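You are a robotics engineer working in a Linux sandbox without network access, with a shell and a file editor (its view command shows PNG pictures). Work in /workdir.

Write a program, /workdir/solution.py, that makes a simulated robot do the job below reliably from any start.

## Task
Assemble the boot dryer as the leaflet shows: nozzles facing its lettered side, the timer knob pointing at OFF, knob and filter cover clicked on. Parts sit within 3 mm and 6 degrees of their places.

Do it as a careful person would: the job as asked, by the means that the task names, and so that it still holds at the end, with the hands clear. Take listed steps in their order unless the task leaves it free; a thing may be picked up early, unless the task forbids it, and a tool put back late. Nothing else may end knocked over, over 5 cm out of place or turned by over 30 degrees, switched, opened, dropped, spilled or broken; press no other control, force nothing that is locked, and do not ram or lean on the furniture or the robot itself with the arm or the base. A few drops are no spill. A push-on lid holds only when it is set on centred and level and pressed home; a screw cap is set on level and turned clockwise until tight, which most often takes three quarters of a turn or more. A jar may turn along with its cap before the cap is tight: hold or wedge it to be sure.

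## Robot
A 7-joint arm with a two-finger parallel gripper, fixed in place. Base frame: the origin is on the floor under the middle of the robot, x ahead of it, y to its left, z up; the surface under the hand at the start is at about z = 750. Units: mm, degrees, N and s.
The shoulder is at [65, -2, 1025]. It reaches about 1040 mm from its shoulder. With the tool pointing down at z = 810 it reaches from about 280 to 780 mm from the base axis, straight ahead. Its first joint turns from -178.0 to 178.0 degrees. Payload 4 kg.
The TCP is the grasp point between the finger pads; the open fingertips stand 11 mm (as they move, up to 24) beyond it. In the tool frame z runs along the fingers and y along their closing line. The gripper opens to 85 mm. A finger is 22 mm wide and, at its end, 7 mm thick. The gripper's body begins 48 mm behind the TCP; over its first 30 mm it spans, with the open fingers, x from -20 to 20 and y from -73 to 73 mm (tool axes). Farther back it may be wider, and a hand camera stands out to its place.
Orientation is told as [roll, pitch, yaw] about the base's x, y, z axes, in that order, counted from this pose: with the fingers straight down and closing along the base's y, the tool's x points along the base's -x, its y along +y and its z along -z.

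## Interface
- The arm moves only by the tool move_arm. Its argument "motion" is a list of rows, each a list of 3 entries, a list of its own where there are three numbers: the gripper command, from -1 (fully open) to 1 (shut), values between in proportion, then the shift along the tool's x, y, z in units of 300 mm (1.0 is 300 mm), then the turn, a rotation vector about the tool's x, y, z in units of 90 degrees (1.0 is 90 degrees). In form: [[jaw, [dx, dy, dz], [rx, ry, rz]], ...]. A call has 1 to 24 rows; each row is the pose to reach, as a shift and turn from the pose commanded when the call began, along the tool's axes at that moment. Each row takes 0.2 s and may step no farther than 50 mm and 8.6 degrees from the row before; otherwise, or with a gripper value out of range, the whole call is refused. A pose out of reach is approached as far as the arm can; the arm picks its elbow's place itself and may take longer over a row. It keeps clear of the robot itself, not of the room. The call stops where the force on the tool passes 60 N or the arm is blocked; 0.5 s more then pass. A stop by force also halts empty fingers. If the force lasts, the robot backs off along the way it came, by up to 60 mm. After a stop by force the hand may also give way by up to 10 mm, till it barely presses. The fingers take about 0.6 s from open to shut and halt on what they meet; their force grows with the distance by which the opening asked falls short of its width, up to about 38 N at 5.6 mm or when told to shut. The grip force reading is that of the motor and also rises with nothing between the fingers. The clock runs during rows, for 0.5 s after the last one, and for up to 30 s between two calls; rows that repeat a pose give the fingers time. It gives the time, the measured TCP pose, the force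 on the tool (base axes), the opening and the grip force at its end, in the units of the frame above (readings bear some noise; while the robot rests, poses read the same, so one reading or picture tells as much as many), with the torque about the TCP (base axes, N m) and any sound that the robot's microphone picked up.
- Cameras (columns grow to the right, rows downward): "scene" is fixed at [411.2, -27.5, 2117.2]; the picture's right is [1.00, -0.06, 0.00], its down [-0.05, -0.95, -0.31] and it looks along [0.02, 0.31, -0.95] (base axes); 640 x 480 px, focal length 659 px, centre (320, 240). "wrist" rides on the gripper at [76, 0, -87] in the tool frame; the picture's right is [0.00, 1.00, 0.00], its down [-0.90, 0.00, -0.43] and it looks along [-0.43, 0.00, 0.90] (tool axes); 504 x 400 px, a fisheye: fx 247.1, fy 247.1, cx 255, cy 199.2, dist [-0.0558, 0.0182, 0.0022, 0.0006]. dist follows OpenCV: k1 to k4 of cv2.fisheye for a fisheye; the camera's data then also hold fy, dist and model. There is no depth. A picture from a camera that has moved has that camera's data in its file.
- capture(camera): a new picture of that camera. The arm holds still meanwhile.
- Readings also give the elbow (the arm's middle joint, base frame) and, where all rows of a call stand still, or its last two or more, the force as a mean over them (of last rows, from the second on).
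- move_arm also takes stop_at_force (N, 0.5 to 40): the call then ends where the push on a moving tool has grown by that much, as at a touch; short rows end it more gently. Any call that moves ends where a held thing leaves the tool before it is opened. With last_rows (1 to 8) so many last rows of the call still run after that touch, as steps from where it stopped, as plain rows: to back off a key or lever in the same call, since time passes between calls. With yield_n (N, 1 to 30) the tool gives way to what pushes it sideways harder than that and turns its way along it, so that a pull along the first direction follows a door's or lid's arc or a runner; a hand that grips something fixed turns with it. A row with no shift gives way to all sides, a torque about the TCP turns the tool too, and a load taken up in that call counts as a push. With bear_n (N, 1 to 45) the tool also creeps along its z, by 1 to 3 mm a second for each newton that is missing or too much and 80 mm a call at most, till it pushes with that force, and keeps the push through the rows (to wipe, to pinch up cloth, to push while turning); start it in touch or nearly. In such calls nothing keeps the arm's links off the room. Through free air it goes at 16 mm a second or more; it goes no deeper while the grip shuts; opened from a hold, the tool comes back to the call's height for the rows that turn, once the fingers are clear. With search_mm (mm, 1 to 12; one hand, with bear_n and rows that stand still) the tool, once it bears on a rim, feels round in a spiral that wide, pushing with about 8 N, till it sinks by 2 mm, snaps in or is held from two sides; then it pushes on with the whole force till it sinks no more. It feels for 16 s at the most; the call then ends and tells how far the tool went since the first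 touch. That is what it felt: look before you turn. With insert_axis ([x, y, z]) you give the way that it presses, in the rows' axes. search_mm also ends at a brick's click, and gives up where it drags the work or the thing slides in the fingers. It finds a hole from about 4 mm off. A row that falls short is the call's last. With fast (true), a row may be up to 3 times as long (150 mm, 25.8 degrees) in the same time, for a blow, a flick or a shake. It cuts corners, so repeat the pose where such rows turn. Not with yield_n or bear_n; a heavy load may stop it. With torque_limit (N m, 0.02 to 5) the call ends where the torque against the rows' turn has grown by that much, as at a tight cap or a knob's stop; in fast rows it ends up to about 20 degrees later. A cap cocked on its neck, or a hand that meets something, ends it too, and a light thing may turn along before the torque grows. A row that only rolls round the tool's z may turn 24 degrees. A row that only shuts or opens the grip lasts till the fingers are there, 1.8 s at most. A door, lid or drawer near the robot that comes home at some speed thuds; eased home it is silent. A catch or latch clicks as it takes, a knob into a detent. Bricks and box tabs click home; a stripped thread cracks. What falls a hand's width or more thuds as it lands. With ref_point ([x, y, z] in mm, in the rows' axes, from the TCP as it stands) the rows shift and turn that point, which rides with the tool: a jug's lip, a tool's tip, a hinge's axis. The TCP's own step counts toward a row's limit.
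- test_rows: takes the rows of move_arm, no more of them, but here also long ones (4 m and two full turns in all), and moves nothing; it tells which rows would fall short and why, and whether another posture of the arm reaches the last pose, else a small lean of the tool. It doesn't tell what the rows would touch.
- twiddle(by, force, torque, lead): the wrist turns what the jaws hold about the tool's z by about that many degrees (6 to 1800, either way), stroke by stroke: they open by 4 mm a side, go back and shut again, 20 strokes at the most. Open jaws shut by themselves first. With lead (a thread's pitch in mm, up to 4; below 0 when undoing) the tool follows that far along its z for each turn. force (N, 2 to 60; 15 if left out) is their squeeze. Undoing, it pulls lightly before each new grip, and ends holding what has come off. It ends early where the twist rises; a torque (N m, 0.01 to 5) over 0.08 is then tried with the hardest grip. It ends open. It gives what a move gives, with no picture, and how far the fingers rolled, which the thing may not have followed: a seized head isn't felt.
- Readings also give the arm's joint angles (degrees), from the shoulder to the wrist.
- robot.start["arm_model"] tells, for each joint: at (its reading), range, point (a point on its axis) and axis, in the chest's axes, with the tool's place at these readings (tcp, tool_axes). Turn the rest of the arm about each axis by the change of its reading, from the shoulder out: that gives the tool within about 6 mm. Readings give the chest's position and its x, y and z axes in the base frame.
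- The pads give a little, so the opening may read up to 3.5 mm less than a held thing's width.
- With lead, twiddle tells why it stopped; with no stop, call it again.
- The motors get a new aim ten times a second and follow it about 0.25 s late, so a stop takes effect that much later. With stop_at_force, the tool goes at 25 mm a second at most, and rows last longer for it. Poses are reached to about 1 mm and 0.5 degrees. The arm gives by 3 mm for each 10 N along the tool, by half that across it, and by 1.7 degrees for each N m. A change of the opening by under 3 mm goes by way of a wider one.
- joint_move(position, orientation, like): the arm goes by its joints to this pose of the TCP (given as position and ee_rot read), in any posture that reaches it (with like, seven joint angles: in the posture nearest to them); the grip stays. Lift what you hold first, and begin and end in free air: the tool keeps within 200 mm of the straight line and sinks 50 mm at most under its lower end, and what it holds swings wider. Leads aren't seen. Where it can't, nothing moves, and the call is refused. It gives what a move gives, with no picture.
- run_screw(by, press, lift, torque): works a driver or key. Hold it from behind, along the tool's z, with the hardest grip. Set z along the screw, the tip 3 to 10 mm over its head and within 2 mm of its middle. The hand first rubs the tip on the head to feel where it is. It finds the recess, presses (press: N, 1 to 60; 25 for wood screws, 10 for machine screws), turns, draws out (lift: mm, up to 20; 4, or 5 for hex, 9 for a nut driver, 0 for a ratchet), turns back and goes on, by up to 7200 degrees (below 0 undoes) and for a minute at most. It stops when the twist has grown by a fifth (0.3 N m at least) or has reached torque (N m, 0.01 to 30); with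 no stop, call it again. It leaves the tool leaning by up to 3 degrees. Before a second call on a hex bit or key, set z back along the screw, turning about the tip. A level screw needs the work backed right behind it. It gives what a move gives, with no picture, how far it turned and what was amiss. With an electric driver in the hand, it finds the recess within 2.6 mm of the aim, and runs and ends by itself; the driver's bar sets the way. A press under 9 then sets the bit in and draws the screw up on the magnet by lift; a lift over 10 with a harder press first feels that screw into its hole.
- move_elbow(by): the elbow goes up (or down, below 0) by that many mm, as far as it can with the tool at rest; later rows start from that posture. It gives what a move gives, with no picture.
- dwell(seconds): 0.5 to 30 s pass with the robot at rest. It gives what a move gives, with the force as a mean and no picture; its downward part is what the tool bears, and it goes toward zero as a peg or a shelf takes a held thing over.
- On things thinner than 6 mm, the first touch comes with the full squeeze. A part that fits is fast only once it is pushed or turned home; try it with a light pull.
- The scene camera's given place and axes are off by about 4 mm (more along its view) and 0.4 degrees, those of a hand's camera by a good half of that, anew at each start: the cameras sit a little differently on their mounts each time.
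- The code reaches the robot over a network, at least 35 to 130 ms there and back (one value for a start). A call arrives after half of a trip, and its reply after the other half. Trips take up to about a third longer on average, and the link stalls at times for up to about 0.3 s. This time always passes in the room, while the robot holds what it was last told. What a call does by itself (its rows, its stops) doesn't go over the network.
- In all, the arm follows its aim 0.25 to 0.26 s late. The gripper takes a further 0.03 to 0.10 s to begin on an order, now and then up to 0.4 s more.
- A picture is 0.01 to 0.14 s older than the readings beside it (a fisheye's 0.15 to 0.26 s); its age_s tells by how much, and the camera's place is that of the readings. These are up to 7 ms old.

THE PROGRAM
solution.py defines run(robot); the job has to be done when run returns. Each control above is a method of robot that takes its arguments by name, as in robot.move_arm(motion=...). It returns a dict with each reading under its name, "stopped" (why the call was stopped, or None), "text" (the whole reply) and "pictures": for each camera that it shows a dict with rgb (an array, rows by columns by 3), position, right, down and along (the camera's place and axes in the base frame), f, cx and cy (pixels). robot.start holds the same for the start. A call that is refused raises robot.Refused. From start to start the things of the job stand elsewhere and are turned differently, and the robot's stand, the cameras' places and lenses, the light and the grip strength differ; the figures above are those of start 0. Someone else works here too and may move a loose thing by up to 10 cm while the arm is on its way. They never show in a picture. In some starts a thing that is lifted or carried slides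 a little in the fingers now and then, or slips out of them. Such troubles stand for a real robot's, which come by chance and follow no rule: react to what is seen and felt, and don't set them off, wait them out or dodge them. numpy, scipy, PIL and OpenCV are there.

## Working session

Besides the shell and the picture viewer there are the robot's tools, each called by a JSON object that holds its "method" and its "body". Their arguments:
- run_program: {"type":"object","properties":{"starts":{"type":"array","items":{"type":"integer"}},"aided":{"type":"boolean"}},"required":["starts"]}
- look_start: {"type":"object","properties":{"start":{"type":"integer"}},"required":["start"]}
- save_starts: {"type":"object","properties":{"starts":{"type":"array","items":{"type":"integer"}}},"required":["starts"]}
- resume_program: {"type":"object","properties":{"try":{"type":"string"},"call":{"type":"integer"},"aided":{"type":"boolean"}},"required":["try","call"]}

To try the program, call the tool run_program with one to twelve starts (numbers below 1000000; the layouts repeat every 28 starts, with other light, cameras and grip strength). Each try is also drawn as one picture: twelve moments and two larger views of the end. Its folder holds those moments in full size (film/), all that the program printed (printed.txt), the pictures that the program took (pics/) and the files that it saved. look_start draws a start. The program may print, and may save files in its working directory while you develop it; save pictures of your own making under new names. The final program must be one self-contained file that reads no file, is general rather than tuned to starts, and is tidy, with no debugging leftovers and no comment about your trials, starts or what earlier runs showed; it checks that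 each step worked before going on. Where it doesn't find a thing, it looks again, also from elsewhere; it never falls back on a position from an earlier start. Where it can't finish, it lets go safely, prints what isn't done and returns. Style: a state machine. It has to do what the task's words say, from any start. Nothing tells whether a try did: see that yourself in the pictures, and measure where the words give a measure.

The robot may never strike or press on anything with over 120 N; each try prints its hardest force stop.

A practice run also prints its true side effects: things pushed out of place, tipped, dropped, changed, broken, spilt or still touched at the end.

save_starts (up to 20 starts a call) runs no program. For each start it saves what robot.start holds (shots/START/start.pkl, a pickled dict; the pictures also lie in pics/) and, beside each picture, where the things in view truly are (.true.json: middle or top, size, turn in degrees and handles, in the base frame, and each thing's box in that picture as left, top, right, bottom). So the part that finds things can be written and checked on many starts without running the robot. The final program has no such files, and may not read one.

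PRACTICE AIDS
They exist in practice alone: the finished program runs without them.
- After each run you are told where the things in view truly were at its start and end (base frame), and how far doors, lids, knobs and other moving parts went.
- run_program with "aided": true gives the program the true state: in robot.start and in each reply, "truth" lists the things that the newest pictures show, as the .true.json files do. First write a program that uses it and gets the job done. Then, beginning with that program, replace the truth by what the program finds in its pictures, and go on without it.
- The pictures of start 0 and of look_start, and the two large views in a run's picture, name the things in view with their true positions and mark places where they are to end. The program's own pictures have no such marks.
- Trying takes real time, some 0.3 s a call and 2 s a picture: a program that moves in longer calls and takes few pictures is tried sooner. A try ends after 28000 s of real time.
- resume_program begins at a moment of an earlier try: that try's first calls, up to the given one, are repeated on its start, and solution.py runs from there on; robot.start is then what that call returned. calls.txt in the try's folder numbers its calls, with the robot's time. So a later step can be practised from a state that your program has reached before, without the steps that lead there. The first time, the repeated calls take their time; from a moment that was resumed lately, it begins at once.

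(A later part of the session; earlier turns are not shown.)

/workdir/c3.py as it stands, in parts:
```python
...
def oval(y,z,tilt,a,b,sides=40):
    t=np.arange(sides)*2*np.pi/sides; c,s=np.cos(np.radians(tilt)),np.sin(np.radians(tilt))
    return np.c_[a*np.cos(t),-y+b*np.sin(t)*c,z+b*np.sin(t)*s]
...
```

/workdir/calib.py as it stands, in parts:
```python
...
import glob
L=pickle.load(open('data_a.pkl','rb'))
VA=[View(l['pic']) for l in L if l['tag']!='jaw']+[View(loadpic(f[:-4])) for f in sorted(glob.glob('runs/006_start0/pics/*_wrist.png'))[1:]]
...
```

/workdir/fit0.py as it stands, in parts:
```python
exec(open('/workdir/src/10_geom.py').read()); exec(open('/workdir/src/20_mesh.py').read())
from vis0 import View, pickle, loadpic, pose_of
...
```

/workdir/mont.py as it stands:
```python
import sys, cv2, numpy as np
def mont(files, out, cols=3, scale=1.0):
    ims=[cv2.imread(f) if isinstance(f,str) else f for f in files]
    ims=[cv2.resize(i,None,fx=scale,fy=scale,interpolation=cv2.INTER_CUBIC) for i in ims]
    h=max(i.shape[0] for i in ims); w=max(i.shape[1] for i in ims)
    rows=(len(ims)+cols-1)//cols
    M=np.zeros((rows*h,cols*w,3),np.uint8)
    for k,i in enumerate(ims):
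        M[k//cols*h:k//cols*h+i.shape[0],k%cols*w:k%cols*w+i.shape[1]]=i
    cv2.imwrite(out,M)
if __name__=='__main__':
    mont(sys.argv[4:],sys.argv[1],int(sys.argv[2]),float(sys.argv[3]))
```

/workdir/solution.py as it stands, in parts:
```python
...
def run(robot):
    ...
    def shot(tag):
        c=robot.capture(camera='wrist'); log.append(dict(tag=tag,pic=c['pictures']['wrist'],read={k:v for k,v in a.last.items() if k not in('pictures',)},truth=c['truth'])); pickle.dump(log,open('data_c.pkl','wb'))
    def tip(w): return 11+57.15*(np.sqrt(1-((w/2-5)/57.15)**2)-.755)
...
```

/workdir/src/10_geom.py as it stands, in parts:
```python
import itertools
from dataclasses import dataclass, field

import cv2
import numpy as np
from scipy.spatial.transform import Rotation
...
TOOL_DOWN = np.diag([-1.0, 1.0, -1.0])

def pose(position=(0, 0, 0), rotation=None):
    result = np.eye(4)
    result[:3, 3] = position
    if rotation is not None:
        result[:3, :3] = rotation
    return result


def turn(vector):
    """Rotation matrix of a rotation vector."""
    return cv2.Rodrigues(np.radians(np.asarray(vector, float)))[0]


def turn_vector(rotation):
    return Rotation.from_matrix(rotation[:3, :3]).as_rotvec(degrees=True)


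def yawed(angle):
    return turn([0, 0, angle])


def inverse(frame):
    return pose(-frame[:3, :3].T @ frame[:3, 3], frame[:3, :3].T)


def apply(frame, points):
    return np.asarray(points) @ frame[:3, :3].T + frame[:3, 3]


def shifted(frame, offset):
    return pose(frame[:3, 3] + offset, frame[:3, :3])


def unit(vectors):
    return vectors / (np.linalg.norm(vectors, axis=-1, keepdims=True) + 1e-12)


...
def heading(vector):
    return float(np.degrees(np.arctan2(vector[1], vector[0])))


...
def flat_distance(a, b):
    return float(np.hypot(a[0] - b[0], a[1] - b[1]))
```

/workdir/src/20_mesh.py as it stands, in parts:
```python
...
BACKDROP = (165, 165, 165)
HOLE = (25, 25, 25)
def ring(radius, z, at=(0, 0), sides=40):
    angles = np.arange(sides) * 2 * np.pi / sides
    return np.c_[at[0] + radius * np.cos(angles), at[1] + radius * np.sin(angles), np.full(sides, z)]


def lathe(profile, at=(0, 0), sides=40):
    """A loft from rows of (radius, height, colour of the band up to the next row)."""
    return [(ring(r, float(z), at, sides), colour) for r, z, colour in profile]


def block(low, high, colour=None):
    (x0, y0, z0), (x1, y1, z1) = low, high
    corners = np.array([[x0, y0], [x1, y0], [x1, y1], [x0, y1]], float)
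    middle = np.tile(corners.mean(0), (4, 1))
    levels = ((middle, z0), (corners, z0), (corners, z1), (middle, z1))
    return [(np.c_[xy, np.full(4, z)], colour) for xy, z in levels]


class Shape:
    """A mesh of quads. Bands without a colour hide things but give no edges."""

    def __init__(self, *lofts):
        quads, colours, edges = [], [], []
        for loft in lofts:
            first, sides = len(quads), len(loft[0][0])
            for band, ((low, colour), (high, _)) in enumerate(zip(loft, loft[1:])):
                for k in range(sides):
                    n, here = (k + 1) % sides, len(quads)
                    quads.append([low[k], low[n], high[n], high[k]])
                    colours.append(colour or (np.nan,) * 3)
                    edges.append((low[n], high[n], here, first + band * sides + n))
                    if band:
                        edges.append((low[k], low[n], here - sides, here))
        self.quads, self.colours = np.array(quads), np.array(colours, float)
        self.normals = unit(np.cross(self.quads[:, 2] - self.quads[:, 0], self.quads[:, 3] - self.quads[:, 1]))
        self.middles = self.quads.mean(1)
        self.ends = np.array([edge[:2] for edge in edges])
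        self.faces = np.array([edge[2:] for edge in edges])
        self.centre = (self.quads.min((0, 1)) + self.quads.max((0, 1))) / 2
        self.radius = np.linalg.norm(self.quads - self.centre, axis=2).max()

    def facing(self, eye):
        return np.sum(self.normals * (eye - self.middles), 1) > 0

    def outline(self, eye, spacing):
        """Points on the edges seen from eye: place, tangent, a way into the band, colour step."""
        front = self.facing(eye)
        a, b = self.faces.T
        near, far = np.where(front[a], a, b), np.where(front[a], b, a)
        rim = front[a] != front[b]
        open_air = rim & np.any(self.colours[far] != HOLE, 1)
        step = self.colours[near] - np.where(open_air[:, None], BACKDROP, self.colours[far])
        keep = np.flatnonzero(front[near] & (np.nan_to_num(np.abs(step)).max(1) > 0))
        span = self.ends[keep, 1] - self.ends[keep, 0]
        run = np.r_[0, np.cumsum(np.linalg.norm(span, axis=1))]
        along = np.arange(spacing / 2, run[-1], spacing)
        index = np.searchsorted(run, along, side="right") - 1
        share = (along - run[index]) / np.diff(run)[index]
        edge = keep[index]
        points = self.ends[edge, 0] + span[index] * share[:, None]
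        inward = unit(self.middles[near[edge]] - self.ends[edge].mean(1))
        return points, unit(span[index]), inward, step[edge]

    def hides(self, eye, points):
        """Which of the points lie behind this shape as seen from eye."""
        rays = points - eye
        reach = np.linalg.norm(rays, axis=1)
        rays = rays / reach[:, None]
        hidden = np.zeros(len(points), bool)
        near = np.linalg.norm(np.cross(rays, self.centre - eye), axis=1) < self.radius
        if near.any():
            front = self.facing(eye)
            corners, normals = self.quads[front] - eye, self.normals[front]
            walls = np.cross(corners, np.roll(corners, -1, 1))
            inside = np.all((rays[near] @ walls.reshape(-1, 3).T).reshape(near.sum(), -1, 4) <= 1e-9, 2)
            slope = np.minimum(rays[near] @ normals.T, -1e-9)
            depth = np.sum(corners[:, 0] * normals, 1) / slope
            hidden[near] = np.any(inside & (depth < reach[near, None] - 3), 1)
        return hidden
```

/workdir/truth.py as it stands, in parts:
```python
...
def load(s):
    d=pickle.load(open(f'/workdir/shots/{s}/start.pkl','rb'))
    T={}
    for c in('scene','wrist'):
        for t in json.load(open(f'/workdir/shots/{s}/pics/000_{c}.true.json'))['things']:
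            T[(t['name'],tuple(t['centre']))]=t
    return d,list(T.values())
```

View /workdir/v/a.png

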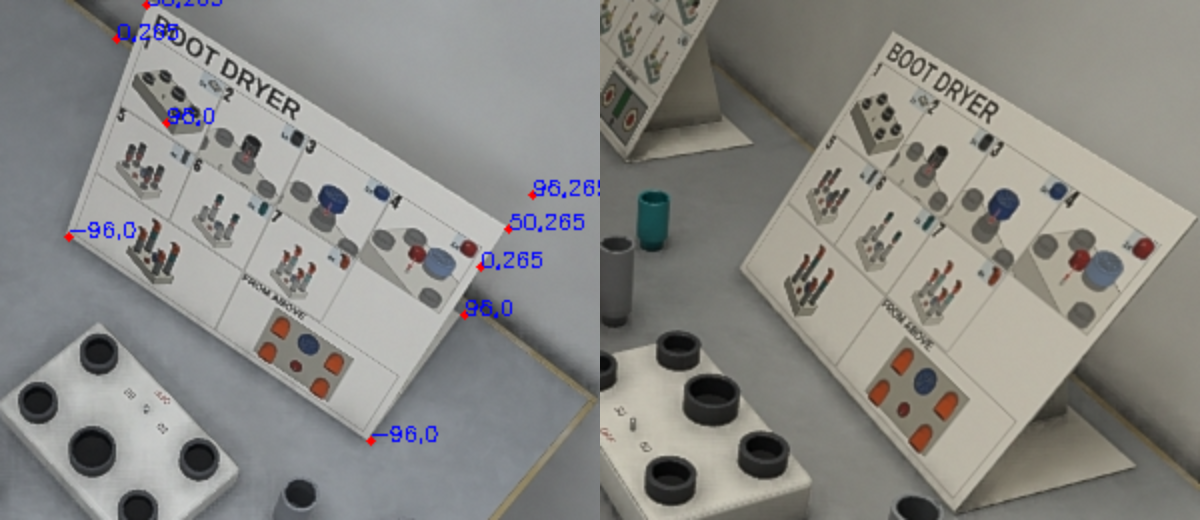

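```bash
cd /workdir
python3 - <<'E'
s=open('src/20_mesh.py').read()
a=s.index('class Shape:')
s=s[:a]+'''class Shape:
    """A mesh of quads. Bands without a colour hide things but give no edges."""

    def __init__(self, *lofts):
        self.lofts = lofts
        quads, colours, edges = [], [], []
        for loft in lofts:
            first, sides = len(quads), len(loft[0][0])
            for band, ((low, colour), (high, _)) in enumerate(zip(loft, loft[1:])):
                for k in range(sides):
                    n, here = (k + 1) % sides, len(quads)
                    quads.append([low[k], low[n], high[n], high[k]])
                    colours.append(colour or (np.nan,) * 3)
                    edges.append((low[n], high[n], here, first + band * sides + n))
                    if band:
                        edges.append((low[k], low[n], here - sides, here))
        self.quads, self.colours = np.array(quads), np.array(colours, float)
        self.normals = unit(np.cross(self.quads[:, 2] - self.quads[:, 0], self.quads[:, 3] - self.quads[:, 1]))
        self.middles = self.quads.mean(1)
        self.ends = np.array([edge[:2] for edge in edges])
        self.faces = np.array([edge[2:] for edge in edges])
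        self.corners = np.unique(self.quads.reshape(-1, 3), axis=0)
        self.centre = (self.corners.min(0) + self.corners.max(0)) / 2
        self.radius = np.linalg.norm(self.corners - self.centre, axis=1).max()

    def moved_lofts(self, frame):
        return [[(apply(frame, points), colour) for points, colour in loft] for loft in self.lofts]

    @cached_property
    def cloud(self):
        """Points spread over the surface, for clearance checks."""
        spacing = 4.0 if self.radius < 100 else 7.0
        points = []
        for a, b, c, d in self.quads:
            across = max(np.linalg.norm(b - a), np.linalg.norm(c - d))
            s = np.linspace(0, 1, int(across / spacing) + 2)[:, None, None]
            t = np.linspace(0, 1, int(np.linalg.norm(d - a) / spacing) + 2)[None, :, None]
            points.append(((a + s * (b - a)) * (1 - t) + (d + s * (c - d)) * t).reshape(-1, 3))
        points = np.vstack(points)
        return points[np.unique(np.round(points / spacing), axis=0, return_index=True)[1]]

    def facing(self, eye):
        return np.sum(self.normals * (eye - self.middles), 1) > 0

    def outline(self, eye, spacing):
        """Points on the edges that face eye, with their tangents, the way into the nearer
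        band, the colour step towards it, and whether they stand against the backdrop."""
        front = self.facing(eye)
        a, b = self.faces.T
        near, far = np.where(front[a], a, b), np.where(front[a], b, a)
        outer = (front[a] != front[b]) & np.any(self.colours[far] != HOLE, 1)
        step = self.colours[near] - np.where(outer[:, None], BACKDROP, self.colours[far])
        keep = np.flatnonzero(front[near] & (np.nan_to_num(np.abs(step)).max(1) > 0))
        span = self.ends[keep, 1] - self.ends[keep, 0]
        run = np.r_[0, np.cumsum(np.linalg.norm(span, axis=1))]
        along = np.arange(spacing / 2, run[-1], spacing)
        index = np.searchsorted(run, along, side="right") - 1
        share = (along - run[index]) / np.diff(run)[index]
        edge = keep[index]
        points = self.ends[edge, 0] + span[index] * share[:, None]
        inward = unit(self.middles[near[edge]] - self.ends[edge].mean(1))
        return points, unit(span[index]), inward, step[edge], outer[edge]

    def hides(self, eye, points):
        """Which of the points lie behind this shape as seen from eye."""
        rays = points - eye
        reach = np.linalg.norm(rays, axis=1)
        rays = rays / reach[:, None]
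        hidden = np.zeros(len(points), bool)
        near = np.linalg.norm(np.cross(rays, self.centre - eye), axis=1) < self.radius
        if near.any():
            front = self.facing(eye)
            corners, normals = self.quads[front] - eye, self.normals[front]
            inside = np.ones((near.sum(), len(corners)), bool)
            for k in range(4):
                inside &= rays[near] @ np.cross(corners[:, k - 1], corners[:, k]).T <= 1e-9
            ray, face = np.nonzero(inside)
            ray = np.flatnonzero(near)[ray]
            slope = np.minimum(np.sum(rays[ray] * normals[face], 1), -1e-9)
            depth = np.sum(corners[face, 0] * normals[face], 1) / slope
            hidden[ray[depth < reach[ray] - 3]] = True
        return hidden


'''
s=s.replace('''def lathe(''','''def oval(ahead, z, tilt, half_width, half_depth, sides=40):
    """A cross-section of a duct that bends towards -y."""
    section = ring(1.0, 0.0, sides=sides) * (half_width, half_depth, 0)
    return apply(pose((0, -ahead, z), turn([tilt, 0, 0])), section)


def lathe(''')
open('src/20_mesh.py','w').write(s)
s=open('src/10_geom.py').read()
s=s.replace('from dataclasses import dataclass, field\n','from dataclasses import dataclass, field\nfrom enum import Enum, auto\nfrom functools import cached_property, lru_cache\n')
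s=s.replace('''def shifted(''','''def nudged(frame, change, about):
    """frame after a shift and a turn (six numbers) along the axes of the pose about."""
    return about @ pose(change[:3], turn(change[3:6])) @ inverse(about) @ frame


def shifted(''')
open('src/10_geom.py','w').write(s)
E
cat > src/30_kit.py <<'E'
# ----------------------------------------------------------------------------
# The kit. Every part has its origin under its axis; nozzle mouths, the knob's
# pointer and the base's lettered side all face -y.
# ----------------------------------------------------------------------------

GREY, TEAL, ORANGE = (115, 115, 115), (20, 90, 90), (215, 85, 30)
BLACK, BLUE, RED = (40, 40, 40), (45, 75, 150), (150, 45, 45)
COLLAR, PAPER = (70, 70, 70), (235, 235, 235)
DECK_HEIGHT = 52.0
DECK_HALF = np.array([115.0, 75.0])
SOCKETS = [(-80, -43), (80, -43), (-80, 43), (80, 43)]
WELL, SHAFT = (0, 36), (0, -40)
UPRIGHT, ON_SIDE, INVERTED = np.eye(3), turn([90, 0, 0]), turn([180, 0, 0])


def spigot(colour):
    return lathe([(0, 0, colour), (13.5, 0, colour), (14.8, 2, colour), (14.8, 16, colour), (19, 16, colour)])


def tube_shape(height, colour):
    top = [(19, height - 0.4, colour), (15.3, height - 0.4, HOLE), (15.3, 17, HOLE), (0, 17, HOLE)]
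    return Shape(spigot(colour) + lathe(top))


def puck_shape(radius, height, colour):
    return Shape(lathe([(0, 0, colour), (radius, 0, colour), (radius, height - 0.8, colour),
                        (radius - 0.8, height, colour), (0, height, colour)]))


def nozzle_shape():
    sections = [(0, 35.4, 0, 19, 19), (2.2, 49.1, 22, 19.5, 17.6), (12, 63.2, 48, 20.7, 14.4),
                (27.2, 72.9, 56, 20.8, 9.8), (35.6, 75.9, 70, 19.2, 8.2)]
    mouth = [(35.6, 75.9, 70, 17.2, 6.2), (35.6, 75.9, 70, 0, 0)]
    return Shape(spigot(ORANGE) + [(oval(*s), ORANGE) for s in sections] + [(oval(*s), HOLE) for s in mouth])


def base_shape():
    def collar(outer, inner, top, at):
        return lathe([(0, DECK_HEIGHT, COLLAR), (outer, DECK_HEIGHT, COLLAR), (outer, top, COLLAR),
                      (inner, top, HOLE), (inner, DECK_HEIGHT, HOLE), (0, DECK_HEIGHT, HOLE)], at)

    shaft = lathe([(0, DECK_HEIGHT, None), (3, DECK_HEIGHT, None), (3, 66, None), (0, 66, None)], SHAFT, 6)
    return Shape(block((*-DECK_HALF, 0), (*DECK_HALF, DECK_HEIGHT - 0.2)), shaft,
                 collar(25, 21, 74, WELL), *(collar(21, 15.4, 70, at) for at in SOCKETS))


def leaflet_shape():
    def level(half, y, z, depth):
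        return np.array([[-half, y, z], [half, y, z], [half, y + depth, z], [-half, y + depth, z]], float), PAPER

    sheet = [level(0, -96, 0, 0), level(210, -96, 0, 2), level(210, 52, 265, 2), level(0, 52, 265, 0)]
    return Shape(sheet, block((-130, 15, 0), (130, 96, 150)))


@dataclass(frozen=True, eq=False)
class Kind:
    name: str
    shape: Shape
    colour: tuple = None
    width: float = 0.0          # between the pads
    holds: tuple = ()           # (ahead, height, tilt of the section, how far the fingertips go past it)
    rests: tuple = (UPRIGHT,)   # ways to lie on a flat surface, the wanted one first
    directed: bool = False      # its turn about the vertical matters
    clicks: bool = False


FILTER = Kind("odour filter", puck_shape(20, 34, BLACK), BLACK, 40, ((0, 25, 0, 9), (0, 17, 0, 5)),
              (UPRIGHT, ON_SIDE))
COVER = Kind("filter cover", puck_shape(28.5, 24, BLUE), BLUE, 57, ((0, 13, 0, 8), (0, 13, 0, 3)),
             (UPRIGHT, ON_SIDE, INVERTED), clicks=True)
KNOB = Kind("timer knob", puck_shape(16, 18, RED), RED, 32, ((0, 11, 0, 7), (0, 12, 0, 1)),
            (UPRIGHT, ON_SIDE, INVERTED), directed=True, clicks=True)
TUBE = Kind("air tube", tube_shape(96, GREY), GREY, 38, ((0, 70, 0, 18), (0, 56, 0, 8)),
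            (UPRIGHT, ON_SIDE, INVERTED))
EXTENSION = Kind("extension tube", tube_shape(66, TEAL), TEAL, 38, ((0, 45, 0, 18), (0, 42, 0, 8)),
                 (UPRIGHT, ON_SIDE, INVERTED))
NOZZLE = Kind("nozzle", nozzle_shape(), ORANGE, 40, ((2, 48, 0, 18), (2.2, 49, 22, 8), (0, 27, 0, 7)),
              (UPRIGHT, turn([0, 88, 0]), turn([0, -88, 0]), turn([110, 0, 0]), turn([-90, 0, 0])), directed=True)
BASE = Kind("base", base_shape())
LEAFLET = Kind("leaflet", leaflet_shape())


@dataclass(frozen=True, eq=False)
class Seat:
    kind: Kind
    at: tuple
    height: float   # of the seated part's underside
    depth: float    # how far it slides in after it meets the rim
    hover: float    # how far above its place it can be moved sideways

    @property
    def frame(self):
        return pose((*self.at, self.height))


# The leaflet's steps in their order; seats within one step may be filled in any order.
STEPS = [
    [Seat(FILTER, WELL, 52, 22, 28)],
    [Seat(COVER, WELL, 66, 8, 26)],
    [Seat(KNOB, SHAFT, 53, 13, 19)],
    [Seat(TUBE, at, 54, 16, 22) for at in SOCKETS],
    [Seat(EXTENSION, at, 134, 16, 22) for at in SOCKETS[2:]],
    [Seat(NOZZLE, at, 134, 16, 22) for at in SOCKETS[:2]],
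    [Seat(NOZZLE, at, 184, 16, 22) for at in SOCKETS[2:]],
]
SEATS = [seat for step in STEPS for seat in step]
PART_KINDS = (FILTER, COVER, KNOB, TUBE, EXTENSION, NOZZLE)


@dataclass(eq=False)
class Thing:
    kind: Kind
    frame: np.ndarray
    seat: Seat = None

    @property
    def centre(self):
        return apply(self.frame, self.kind.shape.centre)

    @property
    def body(self):
        return self.kind.shape, self.frame


@lru_cache(maxsize=4)
def dryer_shape(seats):
    """The base with the parts of these seats on it."""
    return Shape(*BASE.shape.lofts, *(loft for seat in seats for loft in seat.kind.shape.moved_lofts(seat.frame)))


def resting_pose(kind, rotation, place, floor):
    """The part so turned, with its middle over place and its lowest point on the floor."""
    origin = np.r_[place[:2], 0] - rotation @ kind.shape.centre
    origin[2] = floor - (kind.shape.corners @ rotation[2]).min()
    return pose(origin, rotation)


# ----------------------------------------------------------------------------
# The hand, as boxes in the tool frame.
# ----------------------------------------------------------------------------

FULL_OPENING = 85.0
CAMERA_IN_TOOL = pose((75.7, 0, -86.6), turn([0, -25.47, 0]) @ yawed(90))


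def tip_length(opening):
    """How far the fingertips stand beyond the TCP; they swing on 57 mm links."""
    return np.sqrt(57.15 ** 2 - (opening / 2 - 5) ** 2) - 32.1


def finger_boxes(opening):
    y, tip = opening / 2, tip_length(opening)
    right = [((-11, y, tip - 7), (11, y + 7.5, tip)),
             ((-11, y, tip - 39), (11, y + 13.5, tip - 6)),
             ((-16, y - 2, tip - 52), (16, y + 31, tip - 38)),
             ((-19, max(y - 14, 0), -50), (19, min(y + 44, 75), tip - 50))]
    left = [((x0, -y1, z0), (x1, -y0, z1)) for (x0, y0, z0), (x1, y1, z1) in right]
    return right + left + [((-20, -75, -100), (20, 75, -48)), ((-32, -42, -102), (32, 42, -78))]


HOUSING_BOXES = [((60, -14, -114), (98, 14, -80)), ((35, -10, -125), (70, 10, -98)),
                 ((35, -46, -168), (78, 46, -133)), ((-55, -18, -119), (-30, 18, -80))]


@lru_cache(maxsize=32)
def hand_shape(opening):
    return Shape(*(block(*box) for box in finger_boxes(opening)))


E
cat > src/40_vision.py <<'E'
# ----------------------------------------------------------------------------
# Vision: the outline of a shape is matched to the edges in pictures.
# A "body" is a pair of a shape and its pose.
# ----------------------------------------------------------------------------

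FISHEYE_HALF_ANGLE = np.radians(58)


def sample(image, pixels):
    flat = pixels.reshape(-1, 2).astype(np.float32)
    grid = np.resize(flat, (len(flat) // 1024 + 1, 1024, 2)) if len(flat) else np.zeros((1, 1, 2), np.float32)
    values = cv2.remap(image, grid, None, cv2.INTER_LINEAR, borderMode=cv2.BORDER_REPLICATE)
    return values.reshape(-1, *image.shape[2:])[:len(flat)].reshape(pixels.shape[:-1] + image.shape[2:])


class View:
    """A picture. lens holds the camera's correction: shift, turn, and focal length in per cent."""

    def __init__(self, picture, lens, opening=None):
        rgb = np.asarray(picture["rgb"], np.float32)
        height, width = rgb.shape[:2]
        typical = np.percentile(rgb[:height * 3 // 5, width // 5:-width // 5].reshape(-1, 3), 60, axis=0)
        self.rgb = rgb * np.float32(150 / np.clip(typical.mean(), 80, 220))
        axes = Rotation.from_matrix(np.c_[picture["right"], picture["down"], picture["along"]]).as_matrix()
        self.given = pose(picture["position"], axes)
        self.focal = np.array([picture["f"], picture.get("fy", picture["f"])])
        self.middle = np.array([picture["cx"], picture["cy"]])
        self.size = np.array([width, height])
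        self.dist = picture["dist"] if picture.get("model") == "fisheye" else None
        self.lens = lens
        self.tool = self.given @ inverse(CAMERA_IN_TOOL)
        self.blockers = [] if opening is None else [(hand_shape(round(np.clip(opening, 0, 85))), self.tool)]
        self._blurred = {}

    def frame(self, lens=None):
        lens = self.lens if lens is None else lens
        return self.given @ pose(lens[:3], turn(lens[3:6]))

    @property
    def eye(self):
        return self.frame()[:3, 3]

    def project(self, points, lens=None):
        lens = self.lens if lens is None else lens
        local = apply(inverse(self.frame(lens)), points)
        if self.dist is None:
            scale = 1 / np.maximum(local[..., 2], 1.0)
        else:
            off_axis = np.hypot(local[..., 0], local[..., 1]) + 1e-9
            angle = np.arctan2(off_axis, local[..., 2])
            scale = angle * np.polyval([*self.dist[::-1], 1], angle ** 2) / off_axis
        return self.middle + self.focal * (1 + lens[6] / 100) * local[..., :2] * scale[..., None]

    def mm_per_pixel(self, point):
        return np.linalg.norm(point - self.eye) / self.focal[0]

    def in_picture(self, pixels):
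        inside = np.all((pixels > 3) & (pixels < self.size - 4), -1)
        if self.dist is not None:
            inside &= np.linalg.norm(pixels - self.middle, axis=-1) < self.focal[0] * FISHEYE_HALF_ANGLE
        return inside

    def sees(self, points, bodies=()):
        seen = self.in_picture(self.project(points))
        for shape, frame in (*self.blockers, *bodies):
            back = inverse(frame)
            seen[seen] = ~shape.hides(apply(back, self.eye), apply(back, points[seen]))
        return seen

    def blurred(self, sigma):
        """The picture and its gradients along columns and rows, blurred by about sigma pixels."""
        sigma = 0.7 * 1.4 ** max(0, round(np.log(sigma / 0.7) / np.log(1.4)))
        if sigma not in self._blurred:
            image = cv2.GaussianBlur(self.rgb, (0, 0), sigma)
            slopes = [cv2.Sobel(image, -1, dx, 1 - dx, scale=(sigma + 0.6) / 8) for dx in (1, 0)]
            self._blurred[sigma] = image, *slopes
        return self._blurred[sigma]

    def rectified(self, frame, half, cell):
        """The picture on the xy plane of frame (rows along y), and the points of that grid."""
        ticks = np.arange(-half, half + cell / 2, cell)
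        points = apply(frame, np.dstack([*np.meshgrid(ticks, ticks), np.zeros((len(ticks),) * 2)]))
        return sample(self.blurred(0.7)[0], self.project(points)), points


class Outline:
    """The visible edge points of a body in one view."""

    def __init__(self, view, body, others, spacing):
        shape, frame = body
        back = inverse(frame)
        eye = apply(back, view.eye)
        points, tangents, inward, step, outer = shape.outline(eye, spacing)
        exposed = ~shape.hides(eye, points)
        placed = apply(frame, points)
        pixels = view.project(placed)
        along = unit(view.project(apply(frame, points + tangents / 10)) - pixels)
        normals = np.c_[along[:, 1], -along[:, 0]]
        normals *= np.sign(np.sum(normals * (view.project(apply(frame, points + inward / 10)) - pixels), 1))[:, None]
        keep = exposed & view.sees(placed, others)
        grey = step.mean(1, keepdims=True)
        self.view, self.share = view, keep.sum() / max(exposed.sum(), 1)
        self.points, self.pixels, self.normals, self.outer = points[keep], pixels[keep], normals[keep], outer[keep]
        self.tint = unit(step - 0.7 * grey)[keep]
        self.either_way = (outer & (np.abs(step).max(1) < 60))[keep]

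    def __len__(self):
        return len(self.points)

    def agreement(self, frames, blur):
        """For each pose and point, from 0 to 1, how well the picture shows the expected edge."""
        pixels = self.view.project(np.einsum("fij,pj->fpi", frames[:, :3, :3], self.points) + frames[:, None, :3, 3])
        gx, gy = (np.einsum("fpc,pc->fp", sample(image, pixels), self.tint) for image in self.view.blurred(blur)[1:])
        across = gx * self.normals[:, 0] + gy * self.normals[:, 1]
        across = np.where(self.either_way, across, np.maximum(across, 0))
        return across ** 2 / (gx ** 2 + gy ** 2 + 30) * self.view.in_picture(pixels)

    def edges(self, reach):
        """The offset along each normal to the fitting edge, NaN where there is none."""
        ticks = np.arange(-reach - 0.5, reach + 0.51, 0.25)
        profile = sample(self.view.blurred(0.7)[0], self.pixels[:, None] + self.normals[:, None] * ticks[:, None])
        slope = np.einsum("ptc,pc->pt", profile[:, 4:] - profile[:, :-4], self.tint)
        slope = np.where(self.either_way[:, None], np.abs(slope), slope)
        ticks, before, here, after = ticks[3:-3], slope[:, :-2], slope[:, 1:-1], slope[:, 2:]
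        peaks = (here >= before) & (here > after) & (here > 4) & (self.outer[:, None] | (np.abs(ticks) <= 2))
        merit = np.where(peaks, np.sqrt(np.abs(here)) * np.exp(-1.4 * (ticks / reach) ** 2), 0)
        best = np.arange(len(merit)), merit.argmax(1)
        bend = np.minimum(before[best] - 2 * here[best] + after[best], -1e-6)
        offsets = ticks[best[1]] + 0.125 * (before[best] - after[best]) / bend
        return np.where(merit[best] > 0, offsets, np.nan)


def outlines(views, body, others=(), pixels_apart=2.0):
    """The body's outlines in the views that show a fair part of it."""
    shape, frame = body
    found = []
    for view in views:
        spacing = max(pixels_apart * view.mm_per_pixel(apply(frame, shape.centre)), shape.radius / 40)
        outline = Outline(view, body, others, spacing)
        if len(outline) >= 10 and outline.share > 0.15:
            found.append(outline)
    return found


def best_of(views, body, frames, step, others=()):
    """Of poses near the body's own and about step mm apart, the best match and its score."""
    scores, weight = np.zeros(len(frames)), 1e-9
    for outline in outlines(views, body, others, 3.0):
        blur = 0.5 * step / outline.view.mm_per_pixel(apply(body[1], body[0].centre))
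        scores += outline.agreement(frames, blur).mean(1) * outline.share
        weight += outline.share
    best = scores.argmax()
    return frames[best], scores[best] / weight


def slid_about(frame, about, xs, ys, zs):
    """The pose shifted over a grid along the axes of about."""
    offsets = np.array(list(itertools.product(xs, ys, zs))) @ about[:3, :3].T
    frames = np.tile(frame, (len(offsets), 1, 1))
    frames[:, :3, 3] += offsets
    return frames


def span(half, step):
    return np.arange(-(half // step), half // step + 1) * step


def fit(views, body, about, slack, others=(), reaches=(3.0, 2.0, 1.5), lens_slack=None):
    """Refine a pose. slack is how far it may shift and turn along the axes of about.
    With lens_slack the correction of the views' camera is refined along with it."""
    shape, start = body
    lens = views[0].lens
    slack = np.r_[slack, np.zeros(7) if lens_slack is None else lens_slack]
    free = np.flatnonzero(slack)
    guess = np.r_[np.zeros(6), lens]
    for reach in reaches:
        matches = []
        for outline in outlines(views, (shape, nudged(start, guess, about)), others):
            offsets = outline.edges(reach)
            hit = ~np.isnan(offsets)
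            targets = outline.pixels[hit] + outline.normals[hit] * offsets[hit, None]
            matches.append((outline.view, outline.points[hit], outline.normals[hit], targets))
        count = sum(len(match[1]) for match in matches)
        if count < 10:
            break

        def misses(values):
            frame, trial = nudged(start, values, about), None if lens_slack is None else values[6:]
            return np.concatenate([np.sum(normals * (view.project(apply(frame, points), trial) - targets), 1)
                                   for view, points, normals, targets in matches])

        for _ in range(3):
            miss = misses(guess)
            slopes = np.array([misses(guess + 0.01 * np.eye(13)[k]) - miss for k in free]).T / 0.01
            weights = min(1, 40 * len(matches) / count) / 0.3 ** 2 / (1 + (4 * miss / reach) ** 2)
            normal = slopes.T @ (slopes * weights[:, None]) + np.diag(slack[free] ** -2.0)
            guess[free] -= np.linalg.solve(normal, slopes.T @ (miss * weights) + guess[free] / slack[free] ** 2)
        if lens_slack is not None:
            lens[:] = guess[6:]
    return nudged(start, guess, about)


def quality(views, body, others=()):
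    """From 0 to 1, how much of the outline the views confirm; and how many whole views that makes."""
    score, weight = 0.0, 1e-9
    for outline in outlines(views, body, others):
        sharp = np.abs(np.nan_to_num(outline.edges(2.0), nan=9)) < 1.0
        score += outline.share * np.mean(sharp * outline.agreement(body[1][None], 0.7)[0])
        weight += outline.share
    return score / weight, weight


def likeness(rgb, colour):
    """From 0 to 1, how near the colours are in hue to a part's."""
    def chroma(values):
        values = np.asarray(values, np.float32)
        return (values - values.mean(-1, keepdims=True)) / (values.mean(-1, keepdims=True) + 12)

    seen, wanted = chroma(rgb), chroma(colour)
    hue = np.clip((unit(seen) @ unit(wanted) - 0.9) / 0.06, 0, 1)
    return hue * np.clip(np.linalg.norm(seen, axis=-1) / np.linalg.norm(wanted) / 0.2 - 1.2, 0, 1)


def darkness(rgb, cells):
    """How much darker each spot of a rectified picture is than its surroundings."""
    level = rgb.max(-1)
    around = cv2.morphologyEx(level, cv2.MORPH_CLOSE, cv2.getStructuringElement(cv2.MORPH_ELLIPSE, (cells, cells)))
    return 1 - level / (around + 1)


def peaks(score, points, least, apart, most):
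    """The points at the highest local maxima of a score map."""
    top = (score >= cv2.dilate(score, np.ones((3, 3)))) & (score > least)
    found = []
    for point in points[top][np.argsort(-score[top])]:
        if all(flat_distance(point, other) > apart for other in found):
            found.append(point)
            if len(found) == most:
                break
    return found


def pointer_heading(view, frame):
    """The direction of the white line on the knob's top in the knob's frame, or None."""
    patch, points = view.rectified(frame @ pose((0, 0, 18)), 15, 0.25)
    flat = apply(inverse(frame), points)[..., :2]
    face = (np.linalg.norm(flat, axis=-1) < 14) & view.sees(points.reshape(-1, 3)).reshape(flat.shape[:2])
    if face.mean() < 0.4:
        return None
    white = np.where(face, patch[..., 1:].mean(-1) - np.median(patch[face][:, 1:]), 0)
    count, labels = cv2.connectedComponents((white > max(0.45 * white.max(), 15)).astype(np.uint8))
    if count < 2:
        return None
    line = labels == max(range(1, count), key=lambda label: white[labels == label].sum())
    middle = np.average(flat[line], 0, white[line])
    spreads, axes = np.linalg.eigh(np.cov(flat[line].T, aweights=white[line]))
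    along = axes[:, 1] * np.sign(axes[:, 1] @ middle)
    if not (2 < spreads[1] ** 0.5 < 5.5 and spreads[1] > 3 * spreads[0] and along @ unit(middle) > 0.93):
        return None
    return heading(along)


E
cat > t1.py <<'E'
import glob,pickle,time
for f in sorted(glob.glob('/workdir/src/[1-4]0*.py')): exec(open(f).read())
from mont import mont
L=pickle.load(open('data_a.pkl','rb'))
print(CAMERA_IN_TOOL.round(3))
lens=np.zeros(7)
V=[View(l['pic'],lens,l['read']['width']) for l in L if l['tag']=='base']
F=pose([440,451,750],yawed(127)); t=time.time()
for sub in([0,1,2,3],[0,4,5,7],[1,2,3,6],range(10)):
    lens[:]=0; W=[V[i] for i in sub]
    G=fit(W,(BASE.shape,F),F,[20,20,10,0,0,10],reaches=(7,4,2.5,1.5,1.5),lens_slack=[3,3,3,.4,.4,.4,.5])
    print(G[:3,3].round(2),round(heading(G[:,0]),2),lens.round(2),quality(W,(BASE.shape,G)),time.time()-t)
C=pickle.load(open('data_c.pkl','rb')); ims=[]
def draw(v,body,others=(),z=2):
    im=cv2.resize(np.clip(v.rgb[:,:,::-1],0,255).astype(np.uint8),None,fx=z,fy=z,interpolation=cv2.INTER_CUBIC)
    for o in outlines([v],body,others):
        e=o.edges(1.5)
        for q,k in zip(o.pixels,e): cv2.circle(im,tuple(np.round((q+.5)*z-.5).astype(int)),1,(0,255,0) if abs(k)<1 else (255,0,255),-1)
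    return im
K=dict(filter=(FILTER,43.7),cover=(COVER,27.9),knob=(KNOB,27.4),tube=(TUBE,91),teal=(EXTENSION,61),nozzle=(NOZZLE,58.5))
for l in C:
    n,w=l['tag'].split()
    if w=='done': continue
    k,h=K[n]; v=View(l['pic'],lens,l['read']['width']); t=time.time()
    H=pose([0,0,h],TOOL_DOWN@yawed(-90)); about=v.tool@pose([0,0,8])
    best=max((best_of([v],(k.shape,f),slid_about(f,v.tool,span(10,2),[0],span(14,2)),2) for f in [nudged(v.tool@H,[0,0,0,0,p,0],about) for p in span(12,3)]),key=lambda b:b[1])
    G=fit([v],(k.shape,best[0]),about,[5,.5,5,1,5,3 if k is NOZZLE else 0]); g=inverse(v.tool)@G
    print(l['tag'],g[:3,3].round(2),h,turn_vector(g[:3,:3]@H[:3,:3].T).round(1),round(best[1],2),np.round(quality([v],(k.shape,G)),2),round(time.time()-t,2),pointer_heading(v,G) if k is KNOB else '')
    if w=='hover': ims.append(draw(v,(k.shape,G))[240:700,330:690])
mont(ims[:6],'v/a.png',6,.85)
E
python3 t1.py
```

```text
[[  0.     -0.903  -0.43   75.7  ]
 [  1.      0.      0.      0.   ]
 [  0.     -0.43    0.903 -86.6  ]
 [  0.      0.      0.      1.   ]]
[438.01 453.97 752.92] 128.18 [-0.45 -0.97 -0.08 -0.05  0.01 -0.03 -0.02] (np.float64(0.9582831393013513), np.float64(3.9872122772148337)) 0.16563749313354492
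[437.97 453.95 749.99] 128.05 [ 0.04 -2.05  2.27 -0.02 -0.09  0.06  0.08] (np.float64(0.9666284012441222), np.float64(4.000000001)) 0.3147244453430176
[438.03 453.96 749.23] 128.04 [-0.39 -2.51  2.91 -0.03 -0.04  0.11  0.14] (np.float64(0.9531546955509674), np.float64(3.978972799250882)) 0.44969916343688965
[438.01 453.89 749.66] 128.06 [-0.57 -2.44  2.73 -0.07  0.03  0.1   0.01] (np.float64(0.9537283810074955), np.float64(9.97633427682344)) 0.7621209621429443
filter held [-0.15 -0.19 40.36] 43.7 [ 0. -9. -0.] 0.76 [0.62 1.  ] 0.07 
filter hover [ 9.82  0.72 33.43] 43.7 [-1.6 -1.  -0. ] 0.83 [0.56 1.  ] 0.06 
cover held [ 6.60e-01 -1.00e-02  2.01e+01] 27.9 [ -0.4 -16.2   0. ] 0.56 [0.46 0.95] 0.07 
cover hover [ 6.36 -0.18 22.24] 27.9 [  1.4 -10.    0. ] 0.6 [0.33 1.  ] 0.07 
knob held [-1.69 -0.17 28.48] 27.4 [ 0.4 -3.2 -0. ] 0.82 [0.7 1. ] 0.05 89.51004099510834
knob hover [-2.1  -0.04 29.21] 27.4 [-0.  -3.4  0. ] 0.75 [0.63 1.  ] 0.05 90.23826512429059
tube held [ -2.48  -0.31 100.28] 91 [ 0.1 -1.   0. ] 0.9 [0.82 0.94] 0.08 
tube hover [4.600e-01 2.000e-02 9.901e+01] 91 [-0.1  0.8  0. ] 0.85 [0.78 0.93] 0.08 
teal held [ 4.76 -0.59 48.11] 61 [ 1.1 -3.5 -0. ] 0.54 [0.35 0.71] 0.08 
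teal hover [ 5.16  0.21 56.37] 61 [-0.3 -0.9  0. ] 0.66 [0.36 0.76] 0.08 
nozzle held [-3.700e-01 -4.000e-02  5.662e+01] 58.5 [-0.2  0.   0.9] 0.84 [0.67 0.92] 0.09 
nozzle hover [-1.600e-01 -1.000e-02  5.664e+01] 58.5 [-0.2  0.2  0.9] 0.81 [0.58 0.92] 0.09 
tube held [ 6.000e-02 -4.500e-01  9.147e+01] 91 [0.2 0.6 0. ] 0.84 [0.76 0.83] 0.08 
tube hover [ 0.41 -0.37 91.37] 91 [0.2 0.8 0. ] 0.86 [0.75 0.83] 0.08 
```

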